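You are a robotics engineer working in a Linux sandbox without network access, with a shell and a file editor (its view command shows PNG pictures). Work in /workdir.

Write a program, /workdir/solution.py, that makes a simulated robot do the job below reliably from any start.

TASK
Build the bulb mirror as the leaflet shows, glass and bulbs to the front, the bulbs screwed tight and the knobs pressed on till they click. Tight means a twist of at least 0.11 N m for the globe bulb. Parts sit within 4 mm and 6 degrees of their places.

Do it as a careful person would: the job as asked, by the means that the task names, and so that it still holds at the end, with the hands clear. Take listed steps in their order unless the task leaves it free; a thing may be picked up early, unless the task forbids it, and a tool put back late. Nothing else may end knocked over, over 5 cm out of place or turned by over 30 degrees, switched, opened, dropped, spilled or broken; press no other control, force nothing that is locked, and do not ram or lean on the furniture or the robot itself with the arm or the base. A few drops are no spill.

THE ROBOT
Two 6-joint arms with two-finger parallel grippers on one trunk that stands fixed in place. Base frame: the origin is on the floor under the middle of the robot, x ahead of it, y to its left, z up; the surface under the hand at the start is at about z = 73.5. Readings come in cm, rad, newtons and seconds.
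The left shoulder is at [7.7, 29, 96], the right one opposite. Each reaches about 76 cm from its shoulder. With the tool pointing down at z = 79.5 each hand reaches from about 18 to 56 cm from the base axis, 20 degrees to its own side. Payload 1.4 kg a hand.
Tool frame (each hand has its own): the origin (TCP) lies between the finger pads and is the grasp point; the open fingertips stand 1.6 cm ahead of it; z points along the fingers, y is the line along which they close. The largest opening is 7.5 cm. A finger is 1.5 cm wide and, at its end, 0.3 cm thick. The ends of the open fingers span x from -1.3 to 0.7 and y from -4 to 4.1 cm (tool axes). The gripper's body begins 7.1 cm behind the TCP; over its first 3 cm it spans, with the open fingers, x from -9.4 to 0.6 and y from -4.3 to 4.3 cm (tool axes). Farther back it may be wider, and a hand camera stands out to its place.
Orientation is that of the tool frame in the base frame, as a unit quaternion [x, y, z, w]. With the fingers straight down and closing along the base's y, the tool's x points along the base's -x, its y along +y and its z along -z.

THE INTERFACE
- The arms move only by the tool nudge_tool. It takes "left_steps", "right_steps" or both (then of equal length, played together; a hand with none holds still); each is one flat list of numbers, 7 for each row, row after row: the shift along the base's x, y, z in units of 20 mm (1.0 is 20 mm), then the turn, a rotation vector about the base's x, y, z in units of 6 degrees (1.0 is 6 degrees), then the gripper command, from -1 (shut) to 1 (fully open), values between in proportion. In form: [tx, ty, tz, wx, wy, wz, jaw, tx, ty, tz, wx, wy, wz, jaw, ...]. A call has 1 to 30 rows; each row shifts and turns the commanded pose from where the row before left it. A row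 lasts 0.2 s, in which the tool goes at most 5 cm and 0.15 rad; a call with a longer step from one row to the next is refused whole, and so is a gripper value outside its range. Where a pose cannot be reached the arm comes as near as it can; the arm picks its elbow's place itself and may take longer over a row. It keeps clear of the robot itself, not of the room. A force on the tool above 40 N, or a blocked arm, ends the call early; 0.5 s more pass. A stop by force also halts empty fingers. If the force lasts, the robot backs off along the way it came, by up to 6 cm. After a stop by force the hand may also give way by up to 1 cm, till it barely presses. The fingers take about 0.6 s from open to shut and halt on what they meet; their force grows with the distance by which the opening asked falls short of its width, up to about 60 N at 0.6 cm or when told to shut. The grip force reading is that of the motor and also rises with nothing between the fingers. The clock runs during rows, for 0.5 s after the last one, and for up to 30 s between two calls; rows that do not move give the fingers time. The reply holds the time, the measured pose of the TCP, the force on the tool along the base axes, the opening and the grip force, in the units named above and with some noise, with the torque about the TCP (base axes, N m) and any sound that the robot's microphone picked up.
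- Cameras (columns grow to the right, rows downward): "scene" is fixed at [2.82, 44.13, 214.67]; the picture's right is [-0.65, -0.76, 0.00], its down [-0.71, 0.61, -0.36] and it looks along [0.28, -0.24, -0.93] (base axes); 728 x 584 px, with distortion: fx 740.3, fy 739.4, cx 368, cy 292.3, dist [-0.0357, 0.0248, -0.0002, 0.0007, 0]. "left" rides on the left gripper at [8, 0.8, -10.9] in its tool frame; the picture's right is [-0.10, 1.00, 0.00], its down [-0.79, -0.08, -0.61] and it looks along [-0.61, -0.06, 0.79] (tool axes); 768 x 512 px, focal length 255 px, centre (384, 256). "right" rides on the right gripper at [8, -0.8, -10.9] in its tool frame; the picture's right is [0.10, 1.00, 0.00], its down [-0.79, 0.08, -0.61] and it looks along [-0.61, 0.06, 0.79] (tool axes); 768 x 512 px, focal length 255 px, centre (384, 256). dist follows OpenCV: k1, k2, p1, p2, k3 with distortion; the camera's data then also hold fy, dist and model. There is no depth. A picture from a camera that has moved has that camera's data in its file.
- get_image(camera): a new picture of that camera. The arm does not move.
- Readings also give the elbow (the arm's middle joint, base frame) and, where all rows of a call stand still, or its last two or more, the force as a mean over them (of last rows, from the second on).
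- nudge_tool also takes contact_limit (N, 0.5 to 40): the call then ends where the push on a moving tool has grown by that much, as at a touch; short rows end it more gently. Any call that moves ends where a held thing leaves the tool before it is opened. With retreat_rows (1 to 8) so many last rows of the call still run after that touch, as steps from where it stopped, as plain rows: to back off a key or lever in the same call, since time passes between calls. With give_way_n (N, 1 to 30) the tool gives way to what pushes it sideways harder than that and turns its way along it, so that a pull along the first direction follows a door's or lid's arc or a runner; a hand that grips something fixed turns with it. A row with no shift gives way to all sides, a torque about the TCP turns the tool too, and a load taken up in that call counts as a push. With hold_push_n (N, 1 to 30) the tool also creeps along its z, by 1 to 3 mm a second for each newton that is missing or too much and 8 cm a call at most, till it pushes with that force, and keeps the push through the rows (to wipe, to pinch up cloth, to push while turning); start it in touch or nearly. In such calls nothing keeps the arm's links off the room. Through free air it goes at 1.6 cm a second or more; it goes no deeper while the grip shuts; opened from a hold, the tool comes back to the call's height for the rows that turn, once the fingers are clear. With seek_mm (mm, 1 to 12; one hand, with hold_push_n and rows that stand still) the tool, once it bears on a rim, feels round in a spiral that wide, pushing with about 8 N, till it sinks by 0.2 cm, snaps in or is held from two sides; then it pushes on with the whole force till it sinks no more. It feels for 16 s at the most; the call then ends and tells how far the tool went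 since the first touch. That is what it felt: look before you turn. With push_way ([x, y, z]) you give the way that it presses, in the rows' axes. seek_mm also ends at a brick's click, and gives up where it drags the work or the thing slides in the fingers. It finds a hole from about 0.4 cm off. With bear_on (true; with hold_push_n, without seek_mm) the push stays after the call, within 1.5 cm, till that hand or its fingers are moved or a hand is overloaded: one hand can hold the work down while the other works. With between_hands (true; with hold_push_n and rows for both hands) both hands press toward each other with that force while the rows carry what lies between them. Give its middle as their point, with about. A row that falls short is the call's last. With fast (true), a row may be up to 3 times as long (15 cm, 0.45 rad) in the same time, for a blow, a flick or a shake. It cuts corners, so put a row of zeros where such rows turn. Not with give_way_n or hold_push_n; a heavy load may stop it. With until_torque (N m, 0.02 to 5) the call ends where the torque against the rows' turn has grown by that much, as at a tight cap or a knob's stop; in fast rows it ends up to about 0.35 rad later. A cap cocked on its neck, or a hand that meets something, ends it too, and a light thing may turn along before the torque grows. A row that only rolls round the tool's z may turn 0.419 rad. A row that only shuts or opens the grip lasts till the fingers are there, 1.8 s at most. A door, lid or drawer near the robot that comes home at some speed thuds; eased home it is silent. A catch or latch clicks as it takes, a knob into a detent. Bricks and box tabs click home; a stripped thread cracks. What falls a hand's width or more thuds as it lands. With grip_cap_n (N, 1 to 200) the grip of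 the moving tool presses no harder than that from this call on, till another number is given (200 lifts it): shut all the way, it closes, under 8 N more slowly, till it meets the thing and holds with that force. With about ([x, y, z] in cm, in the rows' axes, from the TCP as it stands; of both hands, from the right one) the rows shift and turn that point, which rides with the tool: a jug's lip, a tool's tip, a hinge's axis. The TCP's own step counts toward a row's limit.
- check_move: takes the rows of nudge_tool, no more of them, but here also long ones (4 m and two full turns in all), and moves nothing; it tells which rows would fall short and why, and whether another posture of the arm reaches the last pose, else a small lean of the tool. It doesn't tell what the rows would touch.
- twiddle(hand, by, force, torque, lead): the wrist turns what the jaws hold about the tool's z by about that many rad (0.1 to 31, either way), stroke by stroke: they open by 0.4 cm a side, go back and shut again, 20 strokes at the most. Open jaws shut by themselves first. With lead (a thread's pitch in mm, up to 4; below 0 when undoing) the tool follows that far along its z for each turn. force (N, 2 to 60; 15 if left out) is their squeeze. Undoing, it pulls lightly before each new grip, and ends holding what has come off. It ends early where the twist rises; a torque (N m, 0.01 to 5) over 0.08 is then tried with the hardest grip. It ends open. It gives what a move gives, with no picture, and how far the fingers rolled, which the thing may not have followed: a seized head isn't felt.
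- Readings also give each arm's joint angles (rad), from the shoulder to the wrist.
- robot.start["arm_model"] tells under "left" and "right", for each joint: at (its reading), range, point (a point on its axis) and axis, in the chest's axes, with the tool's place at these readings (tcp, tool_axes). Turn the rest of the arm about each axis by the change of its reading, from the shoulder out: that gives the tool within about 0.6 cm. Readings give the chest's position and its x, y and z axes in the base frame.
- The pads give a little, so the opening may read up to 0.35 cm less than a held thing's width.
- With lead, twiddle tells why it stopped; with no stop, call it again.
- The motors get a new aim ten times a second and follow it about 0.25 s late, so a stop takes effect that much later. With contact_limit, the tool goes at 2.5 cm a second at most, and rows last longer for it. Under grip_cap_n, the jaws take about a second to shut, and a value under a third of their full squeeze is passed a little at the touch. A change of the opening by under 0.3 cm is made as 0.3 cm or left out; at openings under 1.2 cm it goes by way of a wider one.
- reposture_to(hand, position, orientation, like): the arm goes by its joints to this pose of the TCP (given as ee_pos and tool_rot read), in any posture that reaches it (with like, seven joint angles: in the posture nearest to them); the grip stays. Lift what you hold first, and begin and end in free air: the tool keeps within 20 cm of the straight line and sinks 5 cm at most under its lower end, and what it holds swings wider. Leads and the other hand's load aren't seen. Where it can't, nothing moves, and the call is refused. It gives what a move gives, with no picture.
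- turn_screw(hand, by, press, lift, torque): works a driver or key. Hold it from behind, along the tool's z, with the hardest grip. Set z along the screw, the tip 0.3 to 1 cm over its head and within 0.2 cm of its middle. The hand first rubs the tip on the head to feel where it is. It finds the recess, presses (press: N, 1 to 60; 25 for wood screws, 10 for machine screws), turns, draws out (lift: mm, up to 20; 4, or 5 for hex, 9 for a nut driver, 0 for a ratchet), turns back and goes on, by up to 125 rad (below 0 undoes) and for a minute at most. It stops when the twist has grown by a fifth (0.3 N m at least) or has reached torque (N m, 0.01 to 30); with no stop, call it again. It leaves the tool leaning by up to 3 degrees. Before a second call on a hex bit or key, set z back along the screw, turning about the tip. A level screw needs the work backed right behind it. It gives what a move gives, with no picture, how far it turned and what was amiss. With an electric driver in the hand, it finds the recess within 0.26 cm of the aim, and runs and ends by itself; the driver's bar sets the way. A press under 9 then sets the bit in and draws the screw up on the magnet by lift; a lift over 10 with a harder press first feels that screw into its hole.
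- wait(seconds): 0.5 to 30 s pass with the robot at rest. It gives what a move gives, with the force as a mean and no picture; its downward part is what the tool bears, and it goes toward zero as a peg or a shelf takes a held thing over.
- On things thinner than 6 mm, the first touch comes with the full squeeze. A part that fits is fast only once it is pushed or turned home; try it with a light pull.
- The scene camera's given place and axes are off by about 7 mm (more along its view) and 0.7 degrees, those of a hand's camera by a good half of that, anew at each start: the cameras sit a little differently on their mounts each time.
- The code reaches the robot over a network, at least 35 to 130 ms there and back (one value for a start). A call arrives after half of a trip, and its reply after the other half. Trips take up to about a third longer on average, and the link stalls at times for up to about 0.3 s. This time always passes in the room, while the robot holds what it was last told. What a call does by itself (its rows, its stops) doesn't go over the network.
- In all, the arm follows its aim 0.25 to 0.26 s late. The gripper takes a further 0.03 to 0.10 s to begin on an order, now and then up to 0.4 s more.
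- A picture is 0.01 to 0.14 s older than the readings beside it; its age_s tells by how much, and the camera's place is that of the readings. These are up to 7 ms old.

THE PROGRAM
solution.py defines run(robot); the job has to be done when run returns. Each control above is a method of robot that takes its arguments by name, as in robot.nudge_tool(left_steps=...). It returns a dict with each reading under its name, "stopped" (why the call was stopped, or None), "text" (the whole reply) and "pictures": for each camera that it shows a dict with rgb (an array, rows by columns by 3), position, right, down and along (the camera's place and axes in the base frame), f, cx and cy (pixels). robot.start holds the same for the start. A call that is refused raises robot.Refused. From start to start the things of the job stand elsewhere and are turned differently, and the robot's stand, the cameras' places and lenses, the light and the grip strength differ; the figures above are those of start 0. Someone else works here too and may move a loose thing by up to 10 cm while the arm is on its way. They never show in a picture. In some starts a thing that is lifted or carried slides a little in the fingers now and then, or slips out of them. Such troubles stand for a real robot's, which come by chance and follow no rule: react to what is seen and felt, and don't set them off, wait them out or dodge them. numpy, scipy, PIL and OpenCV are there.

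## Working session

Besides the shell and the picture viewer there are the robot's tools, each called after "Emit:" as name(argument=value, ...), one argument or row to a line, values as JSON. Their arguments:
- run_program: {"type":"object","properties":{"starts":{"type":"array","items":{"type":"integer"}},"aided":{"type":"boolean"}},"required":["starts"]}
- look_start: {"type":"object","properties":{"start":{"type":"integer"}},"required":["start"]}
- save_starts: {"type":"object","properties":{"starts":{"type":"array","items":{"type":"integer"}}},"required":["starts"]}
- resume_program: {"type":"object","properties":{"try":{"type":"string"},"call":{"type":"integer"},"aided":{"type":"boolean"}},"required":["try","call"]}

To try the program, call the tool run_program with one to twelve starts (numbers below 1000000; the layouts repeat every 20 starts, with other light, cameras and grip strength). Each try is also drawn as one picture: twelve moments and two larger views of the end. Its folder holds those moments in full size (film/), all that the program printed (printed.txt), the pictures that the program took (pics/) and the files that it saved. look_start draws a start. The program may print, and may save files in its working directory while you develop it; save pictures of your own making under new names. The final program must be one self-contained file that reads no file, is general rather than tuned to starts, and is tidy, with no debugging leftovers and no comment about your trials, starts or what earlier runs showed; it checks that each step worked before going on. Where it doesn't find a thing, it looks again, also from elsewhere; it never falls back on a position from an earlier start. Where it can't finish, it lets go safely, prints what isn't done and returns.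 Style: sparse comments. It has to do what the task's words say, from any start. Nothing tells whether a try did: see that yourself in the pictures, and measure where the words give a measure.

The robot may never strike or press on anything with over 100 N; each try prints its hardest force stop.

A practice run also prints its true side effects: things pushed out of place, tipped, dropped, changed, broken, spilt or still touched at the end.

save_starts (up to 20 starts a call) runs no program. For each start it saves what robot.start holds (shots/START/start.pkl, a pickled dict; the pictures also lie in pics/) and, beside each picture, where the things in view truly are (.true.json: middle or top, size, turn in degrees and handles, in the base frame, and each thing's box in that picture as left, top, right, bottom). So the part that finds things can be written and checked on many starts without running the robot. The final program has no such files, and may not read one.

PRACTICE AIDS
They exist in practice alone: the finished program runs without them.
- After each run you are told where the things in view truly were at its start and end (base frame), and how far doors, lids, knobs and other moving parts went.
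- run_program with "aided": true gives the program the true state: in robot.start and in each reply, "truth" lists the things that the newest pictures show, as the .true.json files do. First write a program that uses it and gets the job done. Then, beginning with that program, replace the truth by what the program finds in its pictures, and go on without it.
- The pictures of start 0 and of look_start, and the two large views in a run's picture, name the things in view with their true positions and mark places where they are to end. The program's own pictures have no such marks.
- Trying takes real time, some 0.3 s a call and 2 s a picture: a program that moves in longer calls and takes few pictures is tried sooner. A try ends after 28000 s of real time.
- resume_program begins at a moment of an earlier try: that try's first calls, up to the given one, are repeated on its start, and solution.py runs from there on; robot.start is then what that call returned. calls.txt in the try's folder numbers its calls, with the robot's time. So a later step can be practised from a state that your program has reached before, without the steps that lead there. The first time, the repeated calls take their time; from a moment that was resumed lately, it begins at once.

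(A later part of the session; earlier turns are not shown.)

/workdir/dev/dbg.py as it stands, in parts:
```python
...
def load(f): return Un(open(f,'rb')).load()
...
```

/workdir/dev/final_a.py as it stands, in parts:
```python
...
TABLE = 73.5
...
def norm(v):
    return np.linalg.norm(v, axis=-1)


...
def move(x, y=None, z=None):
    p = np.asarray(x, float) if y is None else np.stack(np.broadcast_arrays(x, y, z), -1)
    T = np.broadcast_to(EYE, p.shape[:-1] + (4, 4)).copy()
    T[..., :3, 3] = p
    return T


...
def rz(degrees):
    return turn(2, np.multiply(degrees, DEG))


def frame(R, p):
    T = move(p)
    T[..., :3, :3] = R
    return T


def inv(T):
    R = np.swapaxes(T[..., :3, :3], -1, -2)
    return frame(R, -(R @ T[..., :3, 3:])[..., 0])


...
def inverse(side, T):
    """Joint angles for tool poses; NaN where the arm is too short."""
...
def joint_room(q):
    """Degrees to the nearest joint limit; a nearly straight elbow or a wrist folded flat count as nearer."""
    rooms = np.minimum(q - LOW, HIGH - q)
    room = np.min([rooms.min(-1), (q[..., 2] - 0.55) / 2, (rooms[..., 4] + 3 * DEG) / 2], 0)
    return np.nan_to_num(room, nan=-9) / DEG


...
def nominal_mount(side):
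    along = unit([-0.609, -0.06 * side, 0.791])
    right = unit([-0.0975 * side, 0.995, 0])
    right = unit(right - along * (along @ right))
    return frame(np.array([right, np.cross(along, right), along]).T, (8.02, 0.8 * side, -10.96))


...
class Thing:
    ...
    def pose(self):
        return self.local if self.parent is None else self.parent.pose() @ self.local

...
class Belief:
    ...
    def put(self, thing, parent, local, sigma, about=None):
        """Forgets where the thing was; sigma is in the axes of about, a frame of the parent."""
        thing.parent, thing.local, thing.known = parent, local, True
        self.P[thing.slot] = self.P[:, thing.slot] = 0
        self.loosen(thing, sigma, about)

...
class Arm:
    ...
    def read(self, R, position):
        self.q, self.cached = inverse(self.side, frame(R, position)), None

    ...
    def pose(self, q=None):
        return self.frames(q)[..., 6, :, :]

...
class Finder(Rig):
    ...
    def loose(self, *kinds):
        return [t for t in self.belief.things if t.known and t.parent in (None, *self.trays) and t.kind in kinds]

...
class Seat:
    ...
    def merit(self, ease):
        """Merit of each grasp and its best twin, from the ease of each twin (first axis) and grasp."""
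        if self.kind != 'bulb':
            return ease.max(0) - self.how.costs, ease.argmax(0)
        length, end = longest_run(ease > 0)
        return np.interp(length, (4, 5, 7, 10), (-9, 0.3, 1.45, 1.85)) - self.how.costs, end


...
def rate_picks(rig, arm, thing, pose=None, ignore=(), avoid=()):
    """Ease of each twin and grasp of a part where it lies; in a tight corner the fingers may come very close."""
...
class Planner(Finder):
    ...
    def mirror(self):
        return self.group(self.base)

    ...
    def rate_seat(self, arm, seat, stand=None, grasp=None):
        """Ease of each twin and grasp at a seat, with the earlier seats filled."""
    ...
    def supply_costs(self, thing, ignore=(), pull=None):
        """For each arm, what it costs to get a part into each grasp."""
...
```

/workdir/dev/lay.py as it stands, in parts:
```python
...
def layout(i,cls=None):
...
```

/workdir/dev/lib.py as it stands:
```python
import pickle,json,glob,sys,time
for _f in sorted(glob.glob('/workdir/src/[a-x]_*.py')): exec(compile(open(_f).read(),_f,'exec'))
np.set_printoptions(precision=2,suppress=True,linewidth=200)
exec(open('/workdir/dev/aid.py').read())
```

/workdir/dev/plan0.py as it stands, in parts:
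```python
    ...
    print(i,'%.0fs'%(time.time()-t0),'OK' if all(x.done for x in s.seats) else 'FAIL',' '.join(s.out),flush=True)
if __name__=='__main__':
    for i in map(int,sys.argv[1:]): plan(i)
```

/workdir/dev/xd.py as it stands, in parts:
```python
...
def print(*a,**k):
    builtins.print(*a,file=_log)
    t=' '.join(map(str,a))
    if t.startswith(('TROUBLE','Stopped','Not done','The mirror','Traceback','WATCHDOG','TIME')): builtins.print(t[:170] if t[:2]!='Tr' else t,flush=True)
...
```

View /workdir/runs/032_start147/film.png

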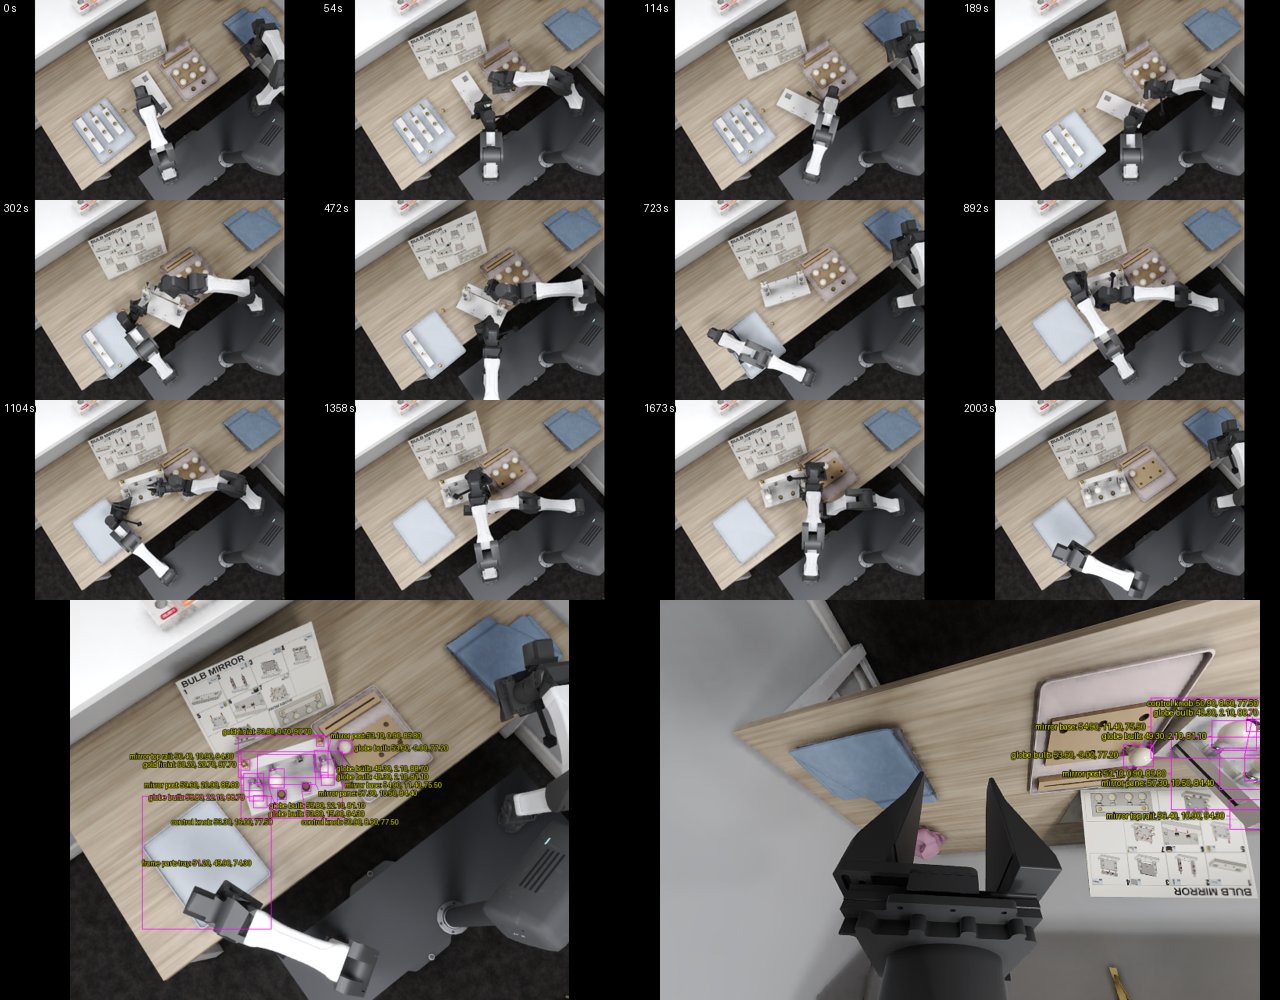

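```bash
cd /workdir/runs/032_start147 && tail -150 calls.txt | awk '{printf "%s:%s%s ", $1,$2,($4=="get_image"?"i":"")} END{print ""}'; ls pics | tail -80 | tr '\n' ' '; cat printed.txt; cat pics/$(ls pics | grep json | tail -1)
```

```text
931:1694.1 932:1695.7 933:1700.4 934:1701.4 935:1705.5 936:1707.2 937:1711.8 938:1712.5 939:1716.7 940:1717.8 941:1719.8 942:1724.1 943:1725.1 944:1729.2 945:1731.0 946:1735.7 947:1736.6 948:1740.8 949:1741.9 950:1746.5 951:1747.5 952:1751.2 953:1752.4 954:1753.7 955:1753.7i 956:1754.0i 957:1755.1 958:1757.0 959:1758.6 960:1758.7i 961:1759.7 962:1765.7 963:1771.1 964:1775.5 965:1775.5i 966:1777.7 967:1777.8i 968:1779.7 969:1781.6 970:1783.8 971:1783.8i 972:1787.2 973:1792.2 974:1792.2i 975:1795.5 976:1795.5i 977:1798.8 978:1798.8i 979:1802.6 980:1807.4 981:1807.5i 982:1809.0 983:1817.3 984:1817.4i 985:1819.3 986:1819.4i 987:1819.6i 988:1821.0 989:1822.2 990:1823.3 991:1825.0 992:1826.2 993:1827.4 994:1829.6 995:1833.8 996:1834.7 997:1834.8i 998:1835.0i 999:1836.8 1000:1837.8 1001:1838.0i 1002:1838.3i 1003:1842.4 1004:1842.5i 1005:1843.9 1006:1845.7 1007:1849.6 1008:1850.4 1009:1854.2 1010:1854.2i 1011:1855.5 1012:1857.7 1013:1861.6 1014:1862.6 1015:1866.3 1016:1866.4i 1017:1867.7 1018:1869.2 1019:1873.2 1020:1874.1 1021:1877.9 1022:1877.9i 1023:1879.2 1024:1880.9 1025:1884.9 1026:1885.8 1027:1889.6 1028:1889.7i 1029:1891.1 1030:1892.7 1031:1896.6 1032:1897.6 1033:1901.3 1034:1901.4i 1035:1903.0 1036:1904.4 1037:1908.3 1038:1909.3 1039:1913.1 1040:1914.2 1041:1915.4 1042:1920.3 1043:1921.3 1044:1924.8 1045:1924.9i 1046:1926.5 1047:1927.7 1048:1929.0 1049:1929.1i 1050:1929.3i 1051:1930.6 1052:1931.4 1053:1933.3 1054:1934.9 1055:1935.0i 1056:1936.0 1057:1941.0 1058:1947.8 1059:1954.2 1060:1954.2i 1061:1957.0 1062:1957.0i 1063:1961.7 1064:1963.8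 1065:1968.1 1066:1968.2i 1067:1971.0 1068:1971.1i 1069:1977.2 1070:1977.3i 1071:1982.7 1072:1982.8i 1073:1986.5 1074:1986.5i 1075:1992.2 1076:1992.3i 1077:1994.9 1078:1995.0i 1079:1998.5 1080:2002.8 
816_right.json 816_right.png 817_left.json 817_left.png 821_right.json 821_right.png 827_right.json 827_right.png 829_right.json 829_right.png 834_right.json 834_right.png 837_left.json 837_left.png 839_left.json 839_left.png 841_left.json 841_left.png 844_right.json 844_right.png 848_left.json 848_left.png 850_right.json 850_right.png 851_left.json 851_left.png 865_right.json 865_right.png 866_left.json 866_left.png 869_right.json 869_right.png 870_left.json 870_left.png 872_right.json 872_right.png 878_right.json 878_right.png 904_right.json 904_right.png 910_right.json 910_right.png 938_right.json 938_right.png 939_left.json 939_left.png 944_right.json 944_right.png 949_right.json 949_right.png 951_right.json 951_right.png 956_right.json 956_right.png 959_left.json 959_left.png 961_left.json 961_left.png 963_left.json 963_left.png 966_right.json 966_right.png 969_left.json 969_left.png 971_right.json 971_right.png 972_left.json 972_left.png 981_right.json 981_right.png 982_left.json 982_left.png 985_right.json 985_right.png 986_left.json 986_left.png 988_right.json 988_right.png 994_right.json 994_right.png Not done: still to fit: bulb.
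{"position": [34.2, -1.92, 91.77], "right": [-0.0432, -0.3116, -0.9492], "down": [-0.383, 0.8827, -0.2724], "along": [0.9227, 0.3518, -0.1576], "f": 254.8, "cx": 384.0, "cy": 256.0, "age_s": 0.048}
```

```bash
cd /workdir && cat dev/lay.py; cat > dev/t2.py <<'EOF'
exec(open('/workdir/dev/plan0.py').read().split("if __name__")[0])
s,P=layout(7,Dry); s.out=[]; s.rng=np.random.default_rng(0)
print(s.base.pose()[:3,3], s.bulb_tray.pose()[:3,3], s.front_edge)
s.base.local=move(54.9,11.4,TABLE)@rz(-108)
s.bulb_tray.local=move(0.7,1.7,0)@s.bulb_tray.local
bulbs=s.loose('bulb'); last=min(bulbs,key=lambda b:norm(b.pose()[:2,3]-(53.6,-9)))
print(last.pose()[:3,3])
for seat in s.seats[:-1]:
    t=next(t for t in s.loose(seat.kind) if t is not last)
    if seat.kind=='bulb': print(s.seats.index(seat),[ (a.name,rate_picks(s,a,last).max().round(2),(rate_picks(s,a,last)>0).sum()) for a in s.belief.arms])
    s.belief.put(t,s.base,seat.local,np.zeros(6)); seat.thing=t; seat.done=True
print([ (a.name,rate_picks(s,a,last).max().round(2),(rate_picks(s,a,last)>0).sum()) for a in s.belief.arms])
print([ (a.name,rate_picks(s,a,last,ignore=s.mirror()).max().round(2)) for a in s.belief.arms])
print([ (a.name,s.seats[-1].merit(s.rate_seat(a,s.seats[-1]))[0].round(1)) for a in s.belief.arms])
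print(s.supply_costs(last))
EOF
python dev/t2.py
```

```text
class Fake:
    def __init__(s,i): s.start=pickle.load(open(f'/workdir/shots/{i}/start.pkl','rb'))
def room_of(x0): return np.array([TABLE_BOX,fixed_box((0,-100,0),(30,100,30),move(x0+20.5,0,TABLE)@ry(30)),fixed_box((x0+28,-100,105),(150,100,140))])
def layout(i,cls=None):
    rig=(cls or Planner)(Fake(i)); T={}
    for f in sorted(glob.glob(f'/workdir/shots/{i}/pics/*.true.json')):
        for t in json.load(open(f))['things']: T[(t['name'],tuple(t['centre']))]=t
    b=rig.belief; P={}
    for t in T.values():
        k,M=from_truth(t)
        if k in SHAPES and 'tray' not in k: th=rig.base if k=='base' else b.add(k); b.put(th,None,M,np.zeros(6)); P.setdefault(k,[]).append(th)
    th=rig.bulb_tray; b.put(th,None,P['pane'][0].pose()@inv(PANE_SLOT),np.zeros(6)); P['bulb tray']=[th]
    for t in P['pane']+P['bulb']: b.put(t,th,inv(th.pose())@t.pose(),np.zeros(6))
    r=P['rail'][0].pose(); M=move(r[0,3],r[1,3],TABLE)@rz(heading(r[:3,0])-90)@move(7.6,-2.2,0)
    th=rig.frame_tray; b.put(th,None,M,np.zeros(6)); P['frame tray']=[th]
    x0=P['bulb tray'][0].pose()[0,3]; rig.room=room_of(x0); rig.front_edge=x0-17
    rig.middle=(P['bulb tray'][0].pose()[1,3]+M[1,3])/2
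    return rig,P
[51.6  9.4 73.5] [ 50.61 -18.1   73.5 ] 33.6070054892804
[53.6  -9.1  78.48]
8 [('left', np.float64(-9.0), np.int64(0)), ('right', np.float64(1.8), np.int64(17))]
9 [('left', np.float64(-9.0), np.int64(0)), ('right', np.float64(1.8), np.int64(17))]
10 [('left', np.float64(-9.0), np.int64(0)), ('right', np.float64(1.8), np.int64(17))]
11 [('left', np.float64(-9.0), np.int64(0)), ('right', np.float64(1.8), np.int64(17))]
12 [('left', np.float64(-9.0), np.int64(0)), ('right', np.float64(1.8), np.int64(18))]
[('left', np.float64(-9.0), np.int64(0)), ('right', np.float64(1.8), np.int64(18))]
[('left', np.float64(-9.0)), ('right', np.float64(1.8))]
[('left', array([-10.2,  -9.8,  -9.4,   1.8,   1.5,   1. ,   0.4])), ('right', array([-0.3,  0.1,  1. ,  1.8,  1.5,  0.6, -0.9]))]
{<__main__.Arm object at 0x7f9afdc4cd70>: array([20., 20., 20., 20., 20., 20., 20.]), <__main__.Arm object at 0x7f9afdf465d0>: array([0., 0., 1., 1., 1., 0., 0.])}
```

```bash
cd /workdir && cat > dev/pv.py <<'EOF'
import sys,glob,cv2,numpy as np,json
run=glob.glob(f'/workdir/runs/{sys.argv[1]}*')[0]; lo,hi,cols=map(int,sys.argv[2:5]); k=float(sys.argv[5]) if len(sys.argv)>5 else 0.5
fs=sorted((int(f.split('/')[-1].split('_')[0]),f) for f in glob.glob(run+'/pics/*.png')); ims=[]
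for n,f in fs:
    if lo<=n<=hi:
        im=cv2.resize(cv2.imread(f),None,fx=k,fy=k,interpolation=cv2.INTER_AREA); cv2.putText(im,f.split('/')[-1][:-4],(4,14),0,0.5,(0,0,255),1); ims.append(im)
while len(ims)%cols: ims.append(ims[0]*0)
cv2.imwrite('/workdir/v/a.png',np.vstack([np.hstack(ims[i:i+cols]) for i in range(0,len(ims),cols)])); print(len(ims))
EOF
ls runs/032_start147/pics | sed 's/_.*//' | sort -un | tail -22 | tr '\n' ' '; python dev/pv.py 032_start147 1040 1200 4 0.5
```

```text
1063 1066 1067 1069 1075 1082 1088 1094 1100 1111 1115 1116 1121 1126 1128 1133 1135 1137 1139 1141 1143 1145 32
```

View /workdir/v/a.png

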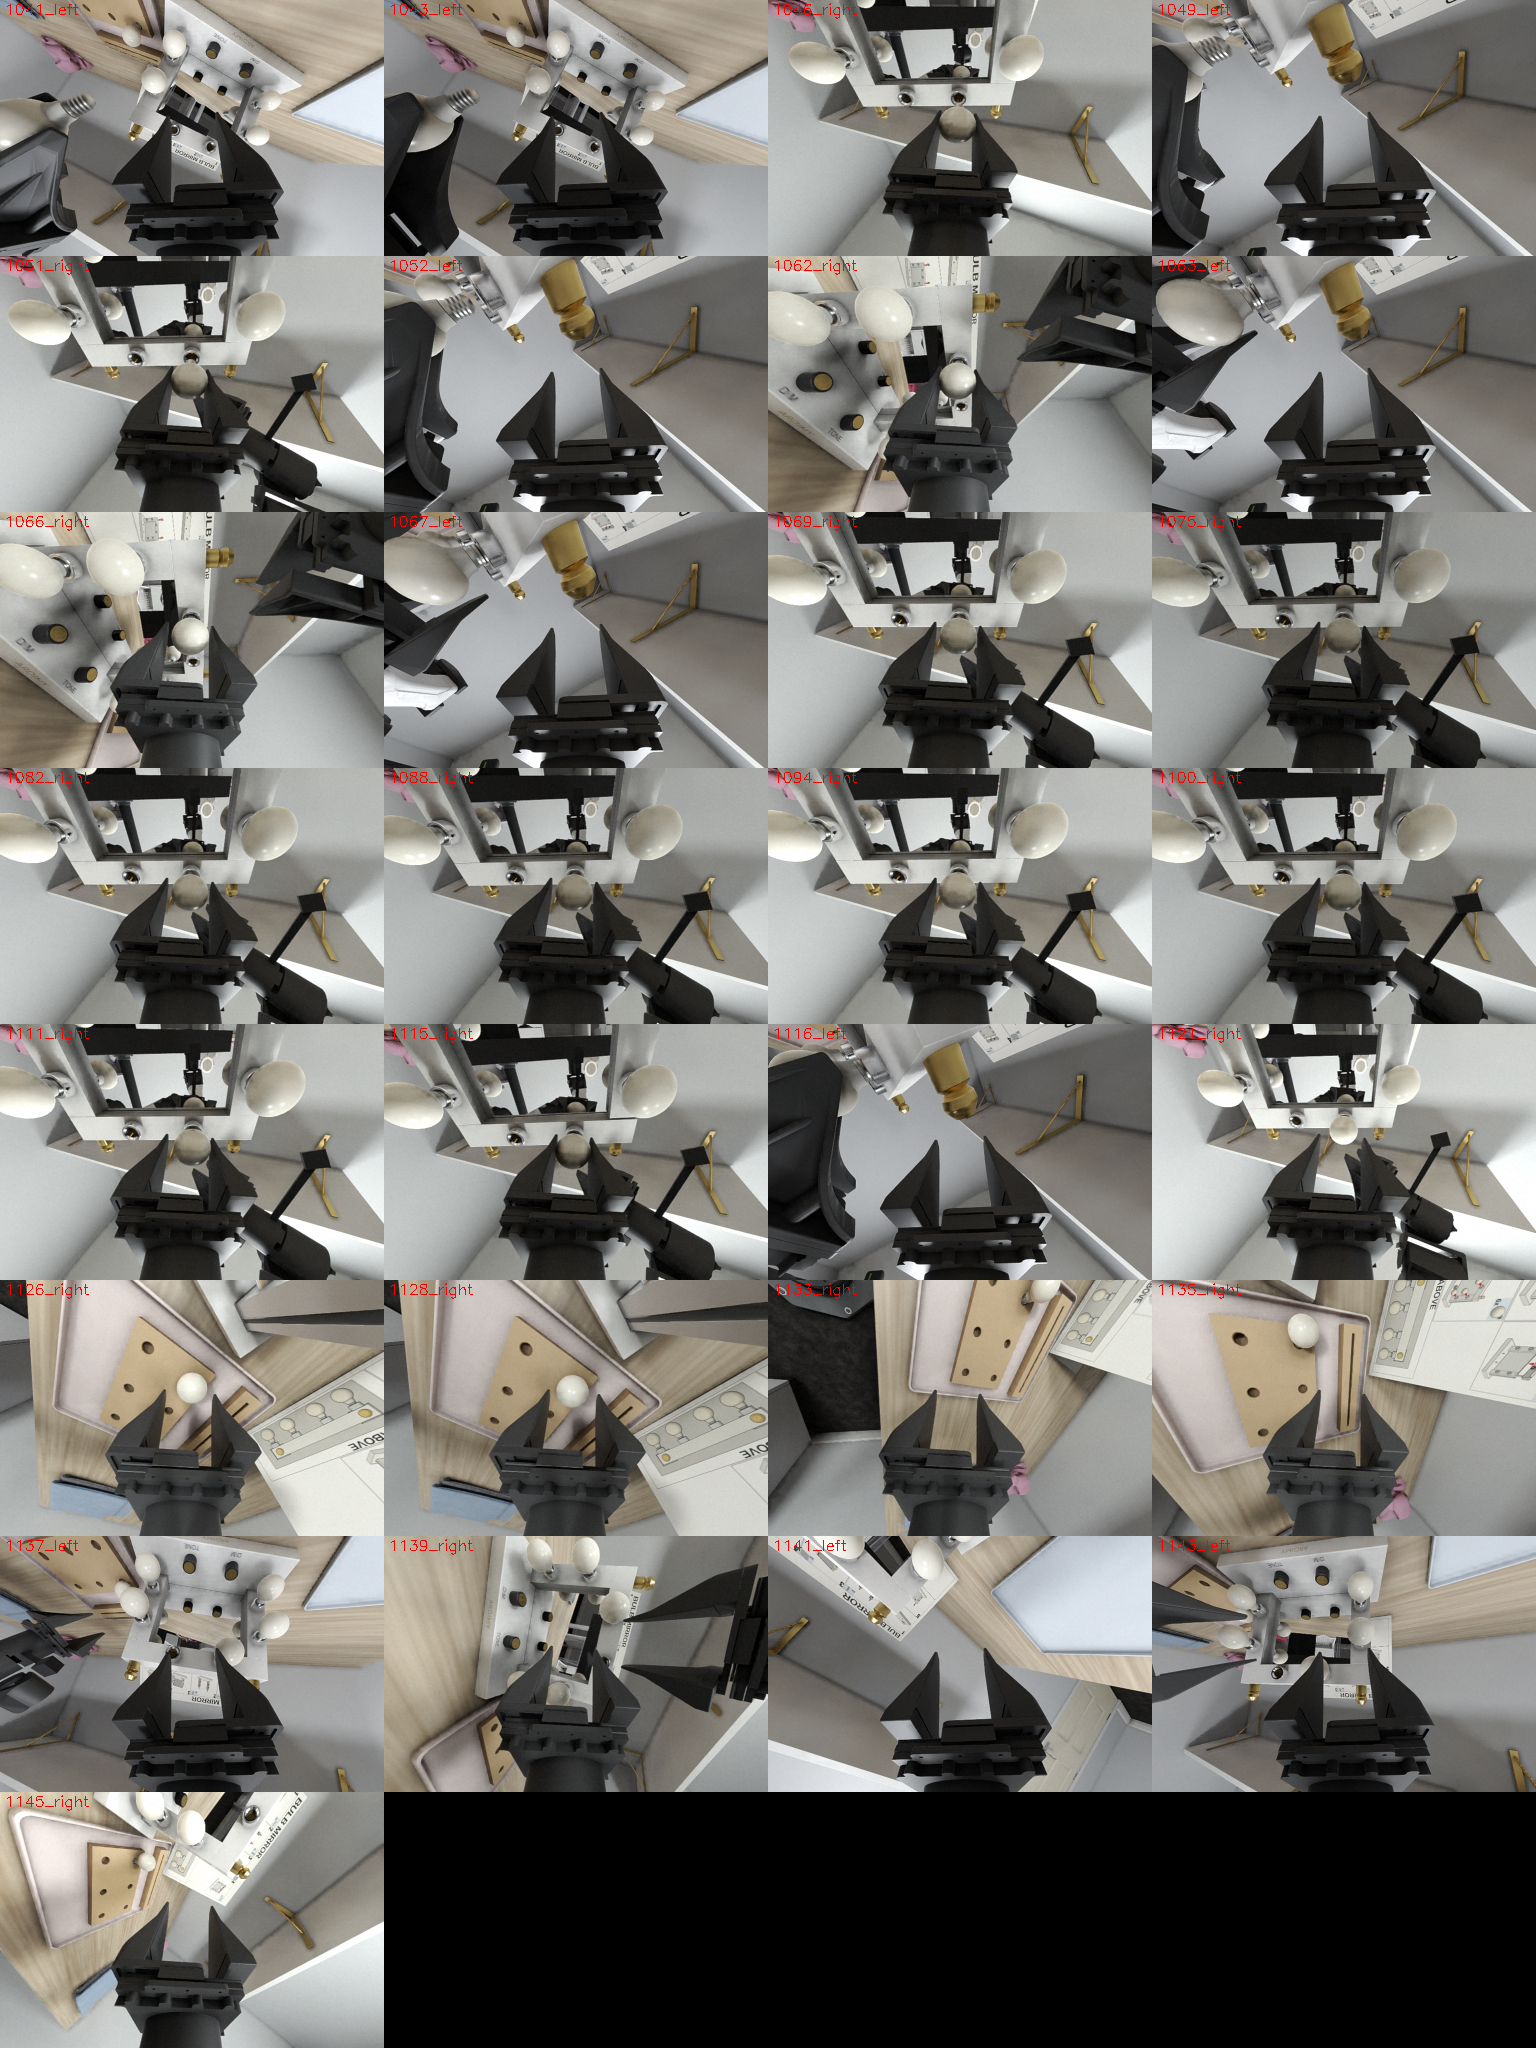

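```bash
cd /workdir && python dev/pv.py 032_start147 1126 1135 2 1.0; cat > dev/t2.py <<'EOF'
exec(open('/workdir/dev/lib.py').read())
for f in ['1121_right','1126_right','1128_right','1133_right','1135_right','1137_left','1139_right']:
    j=json.load(open(f'/workdir/runs/032_start147/pics/{f}.json')); side=1 if 'left' in f else -1
    R=Rotation.from_matrix(np.array([j['right'],j['down'],j['along']]).T).as_matrix(); T=frame(R,j['position'])@inv(nominal_mount(side))
    print(f,T[:3,3],'z',T[:3,2],'x',T[:3,0],'q',inverse(side,T),joint_room(inverse(side,T)))
EOF
python dev/t2.py; ls runs/032_start147/film
```

```text
4
1121_right [47.07 18.21 95.02] z [ 0.95 -0.32 -0.01] x [ 0.05  0.17 -0.98] q [ 1.13  1.19  0.85 -0.39  3.02  0.26] 3.903034162423361
1126_right [ 53.12 -10.18  82.43] z [-0.    0.09 -1.  ] x [-0.48  0.87  0.08] q [0.29 1.14 0.72 1.26 1.48 1.36] 4.831023129856346
1128_right [53.76 -9.87 81.36] z [-0.02  0.09 -1.  ] x [-0.48  0.88  0.09] q [0.29 1.25 0.54 1.34 1.48 1.36] -0.17257715831938114
1133_right [ 38.77 -25.21  88.42] z [ 0.41  0.19 -0.89] x [-0.22  0.97  0.11] q [-0.1   0.02  2.33  0.39  1.33  1.32] 38.73582218873662
1135_right [ 54.88 -15.87  88.17] z [ 0.5   0.27 -0.82] x [-0.07  0.96  0.27] q [0.13 0.52 1.79 0.26 1.37 1.77] 16.60098779050722
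1137_left [48.21 13.02 97.37] z [ 0.48 -0.2  -0.85] x [-0.86  0.08 -0.5 ] q [0.35 0.37 1.47 0.76 1.55 0.22] 26.25732090688582
1139_right [43.9  11.3  93.29] z [ 0.92  0.27 -0.3 ] x [-0.24  0.96  0.11] q [ 0.94  0.55  2.06 -0.66  2.2   1.91] 8.43818799413439
00_0s.png
01_54s.png
02_114s.png
03_189s.png
04_302s.png
05_472s.png
06_723s.png
07_892s.png
08_1104s.png
09_1358s.png
10_1673s.png
11_2003s.png
```

View /workdir/v/a.png

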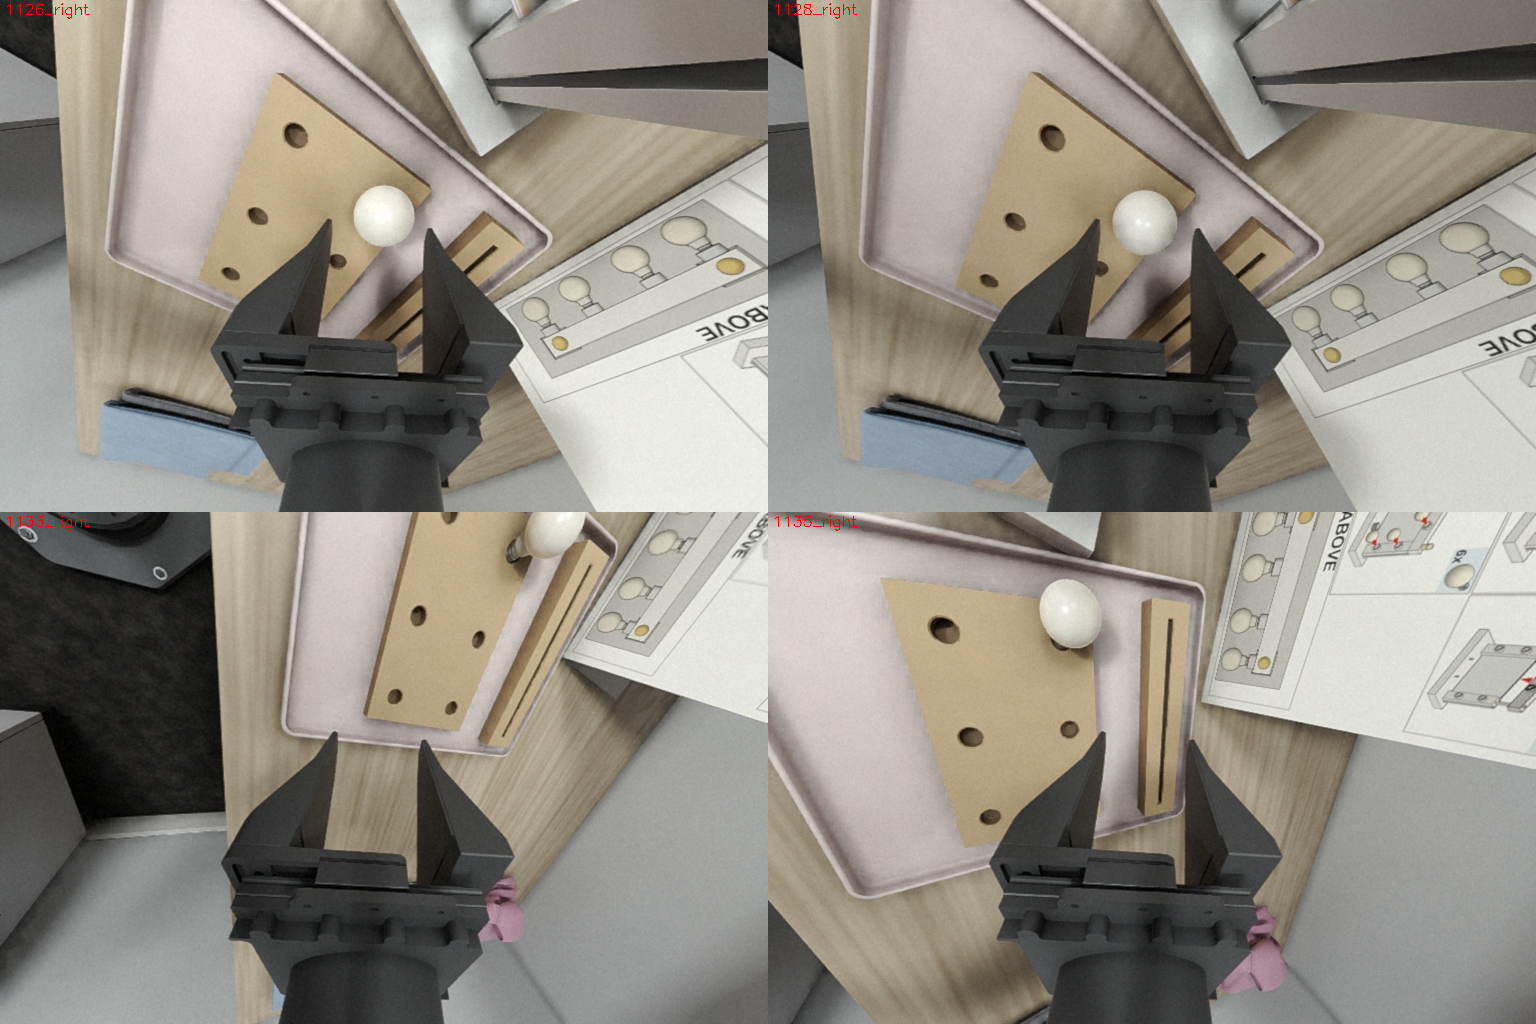

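View /workdir/runs/032_start151/film.png

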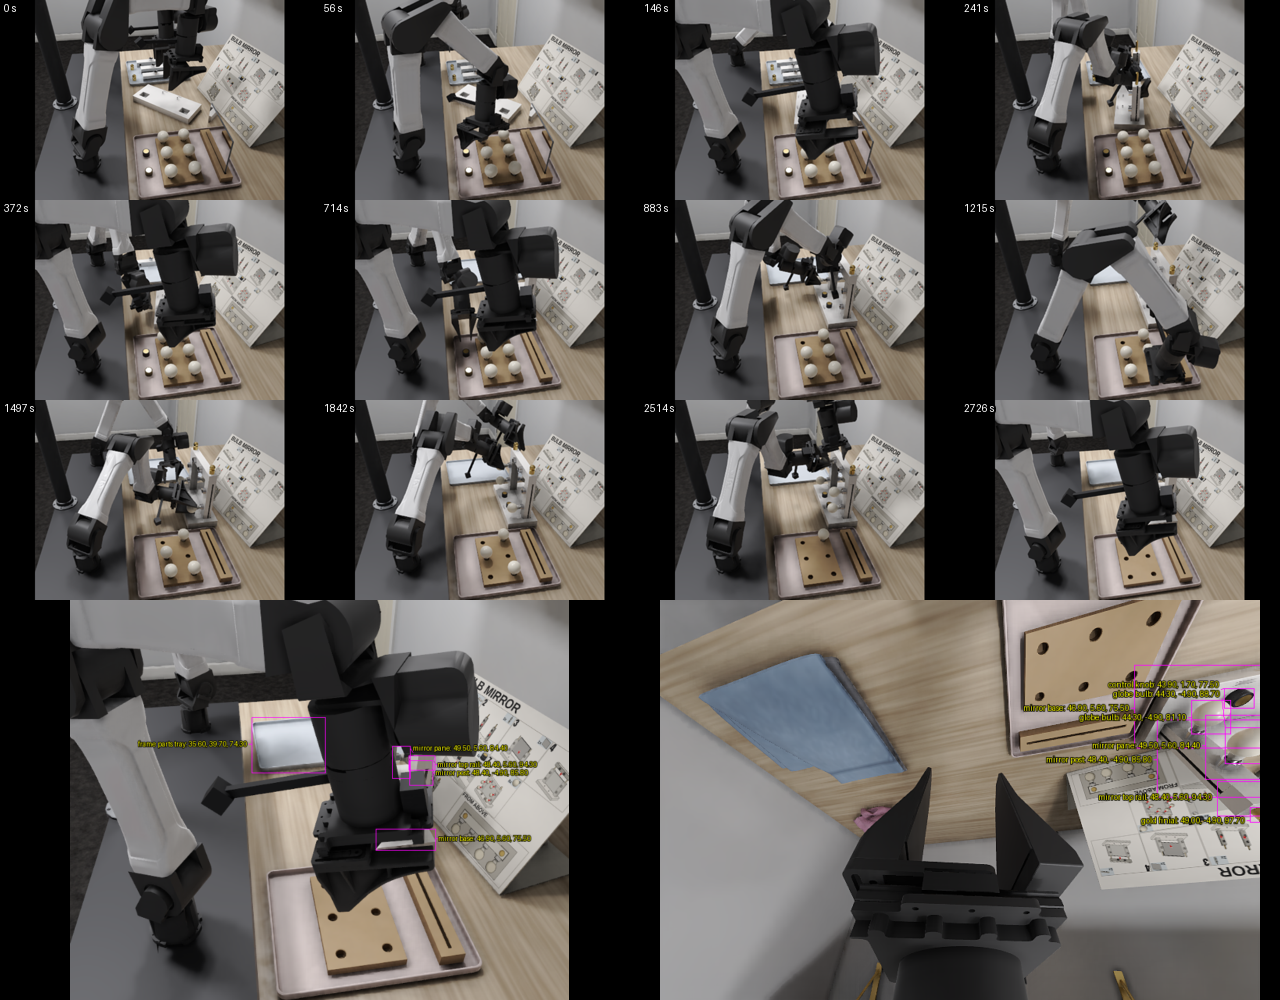

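```bash
cd /workdir && cat > dev/pv2.py <<'EOF'
import sys,glob,cv2,numpy as np,json
run=glob.glob(f'/workdir/runs/{sys.argv[1]}*')[0]; lo,hi,step,cols=map(int,sys.argv[2:6]); k=float(sys.argv[6])
fs=sorted((int(f.split('/')[-1].split('_')[0]),f) for f in glob.glob(run+'/pics/*.png')); ims=[]
for n,f in [x for x in fs if lo<=x[0]<=hi][::step]:
        im=cv2.resize(cv2.imread(f),None,fx=k,fy=k,interpolation=cv2.INTER_AREA); cv2.putText(im,f.split('/')[-1][:-4],(4,14),0,0.45,(0,0,255),1); ims.append(im)
while len(ims)%cols: ims.append(ims[0]*0)
cv2.imwrite('/workdir/v/a.png',np.vstack([np.hstack(ims[i:i+cols]) for i in range(0,len(ims),cols)])); print(len(ims))
EOF
python dev/pv2.py 032_start151 0 2000 5 8 0.25
```

```text
72
```

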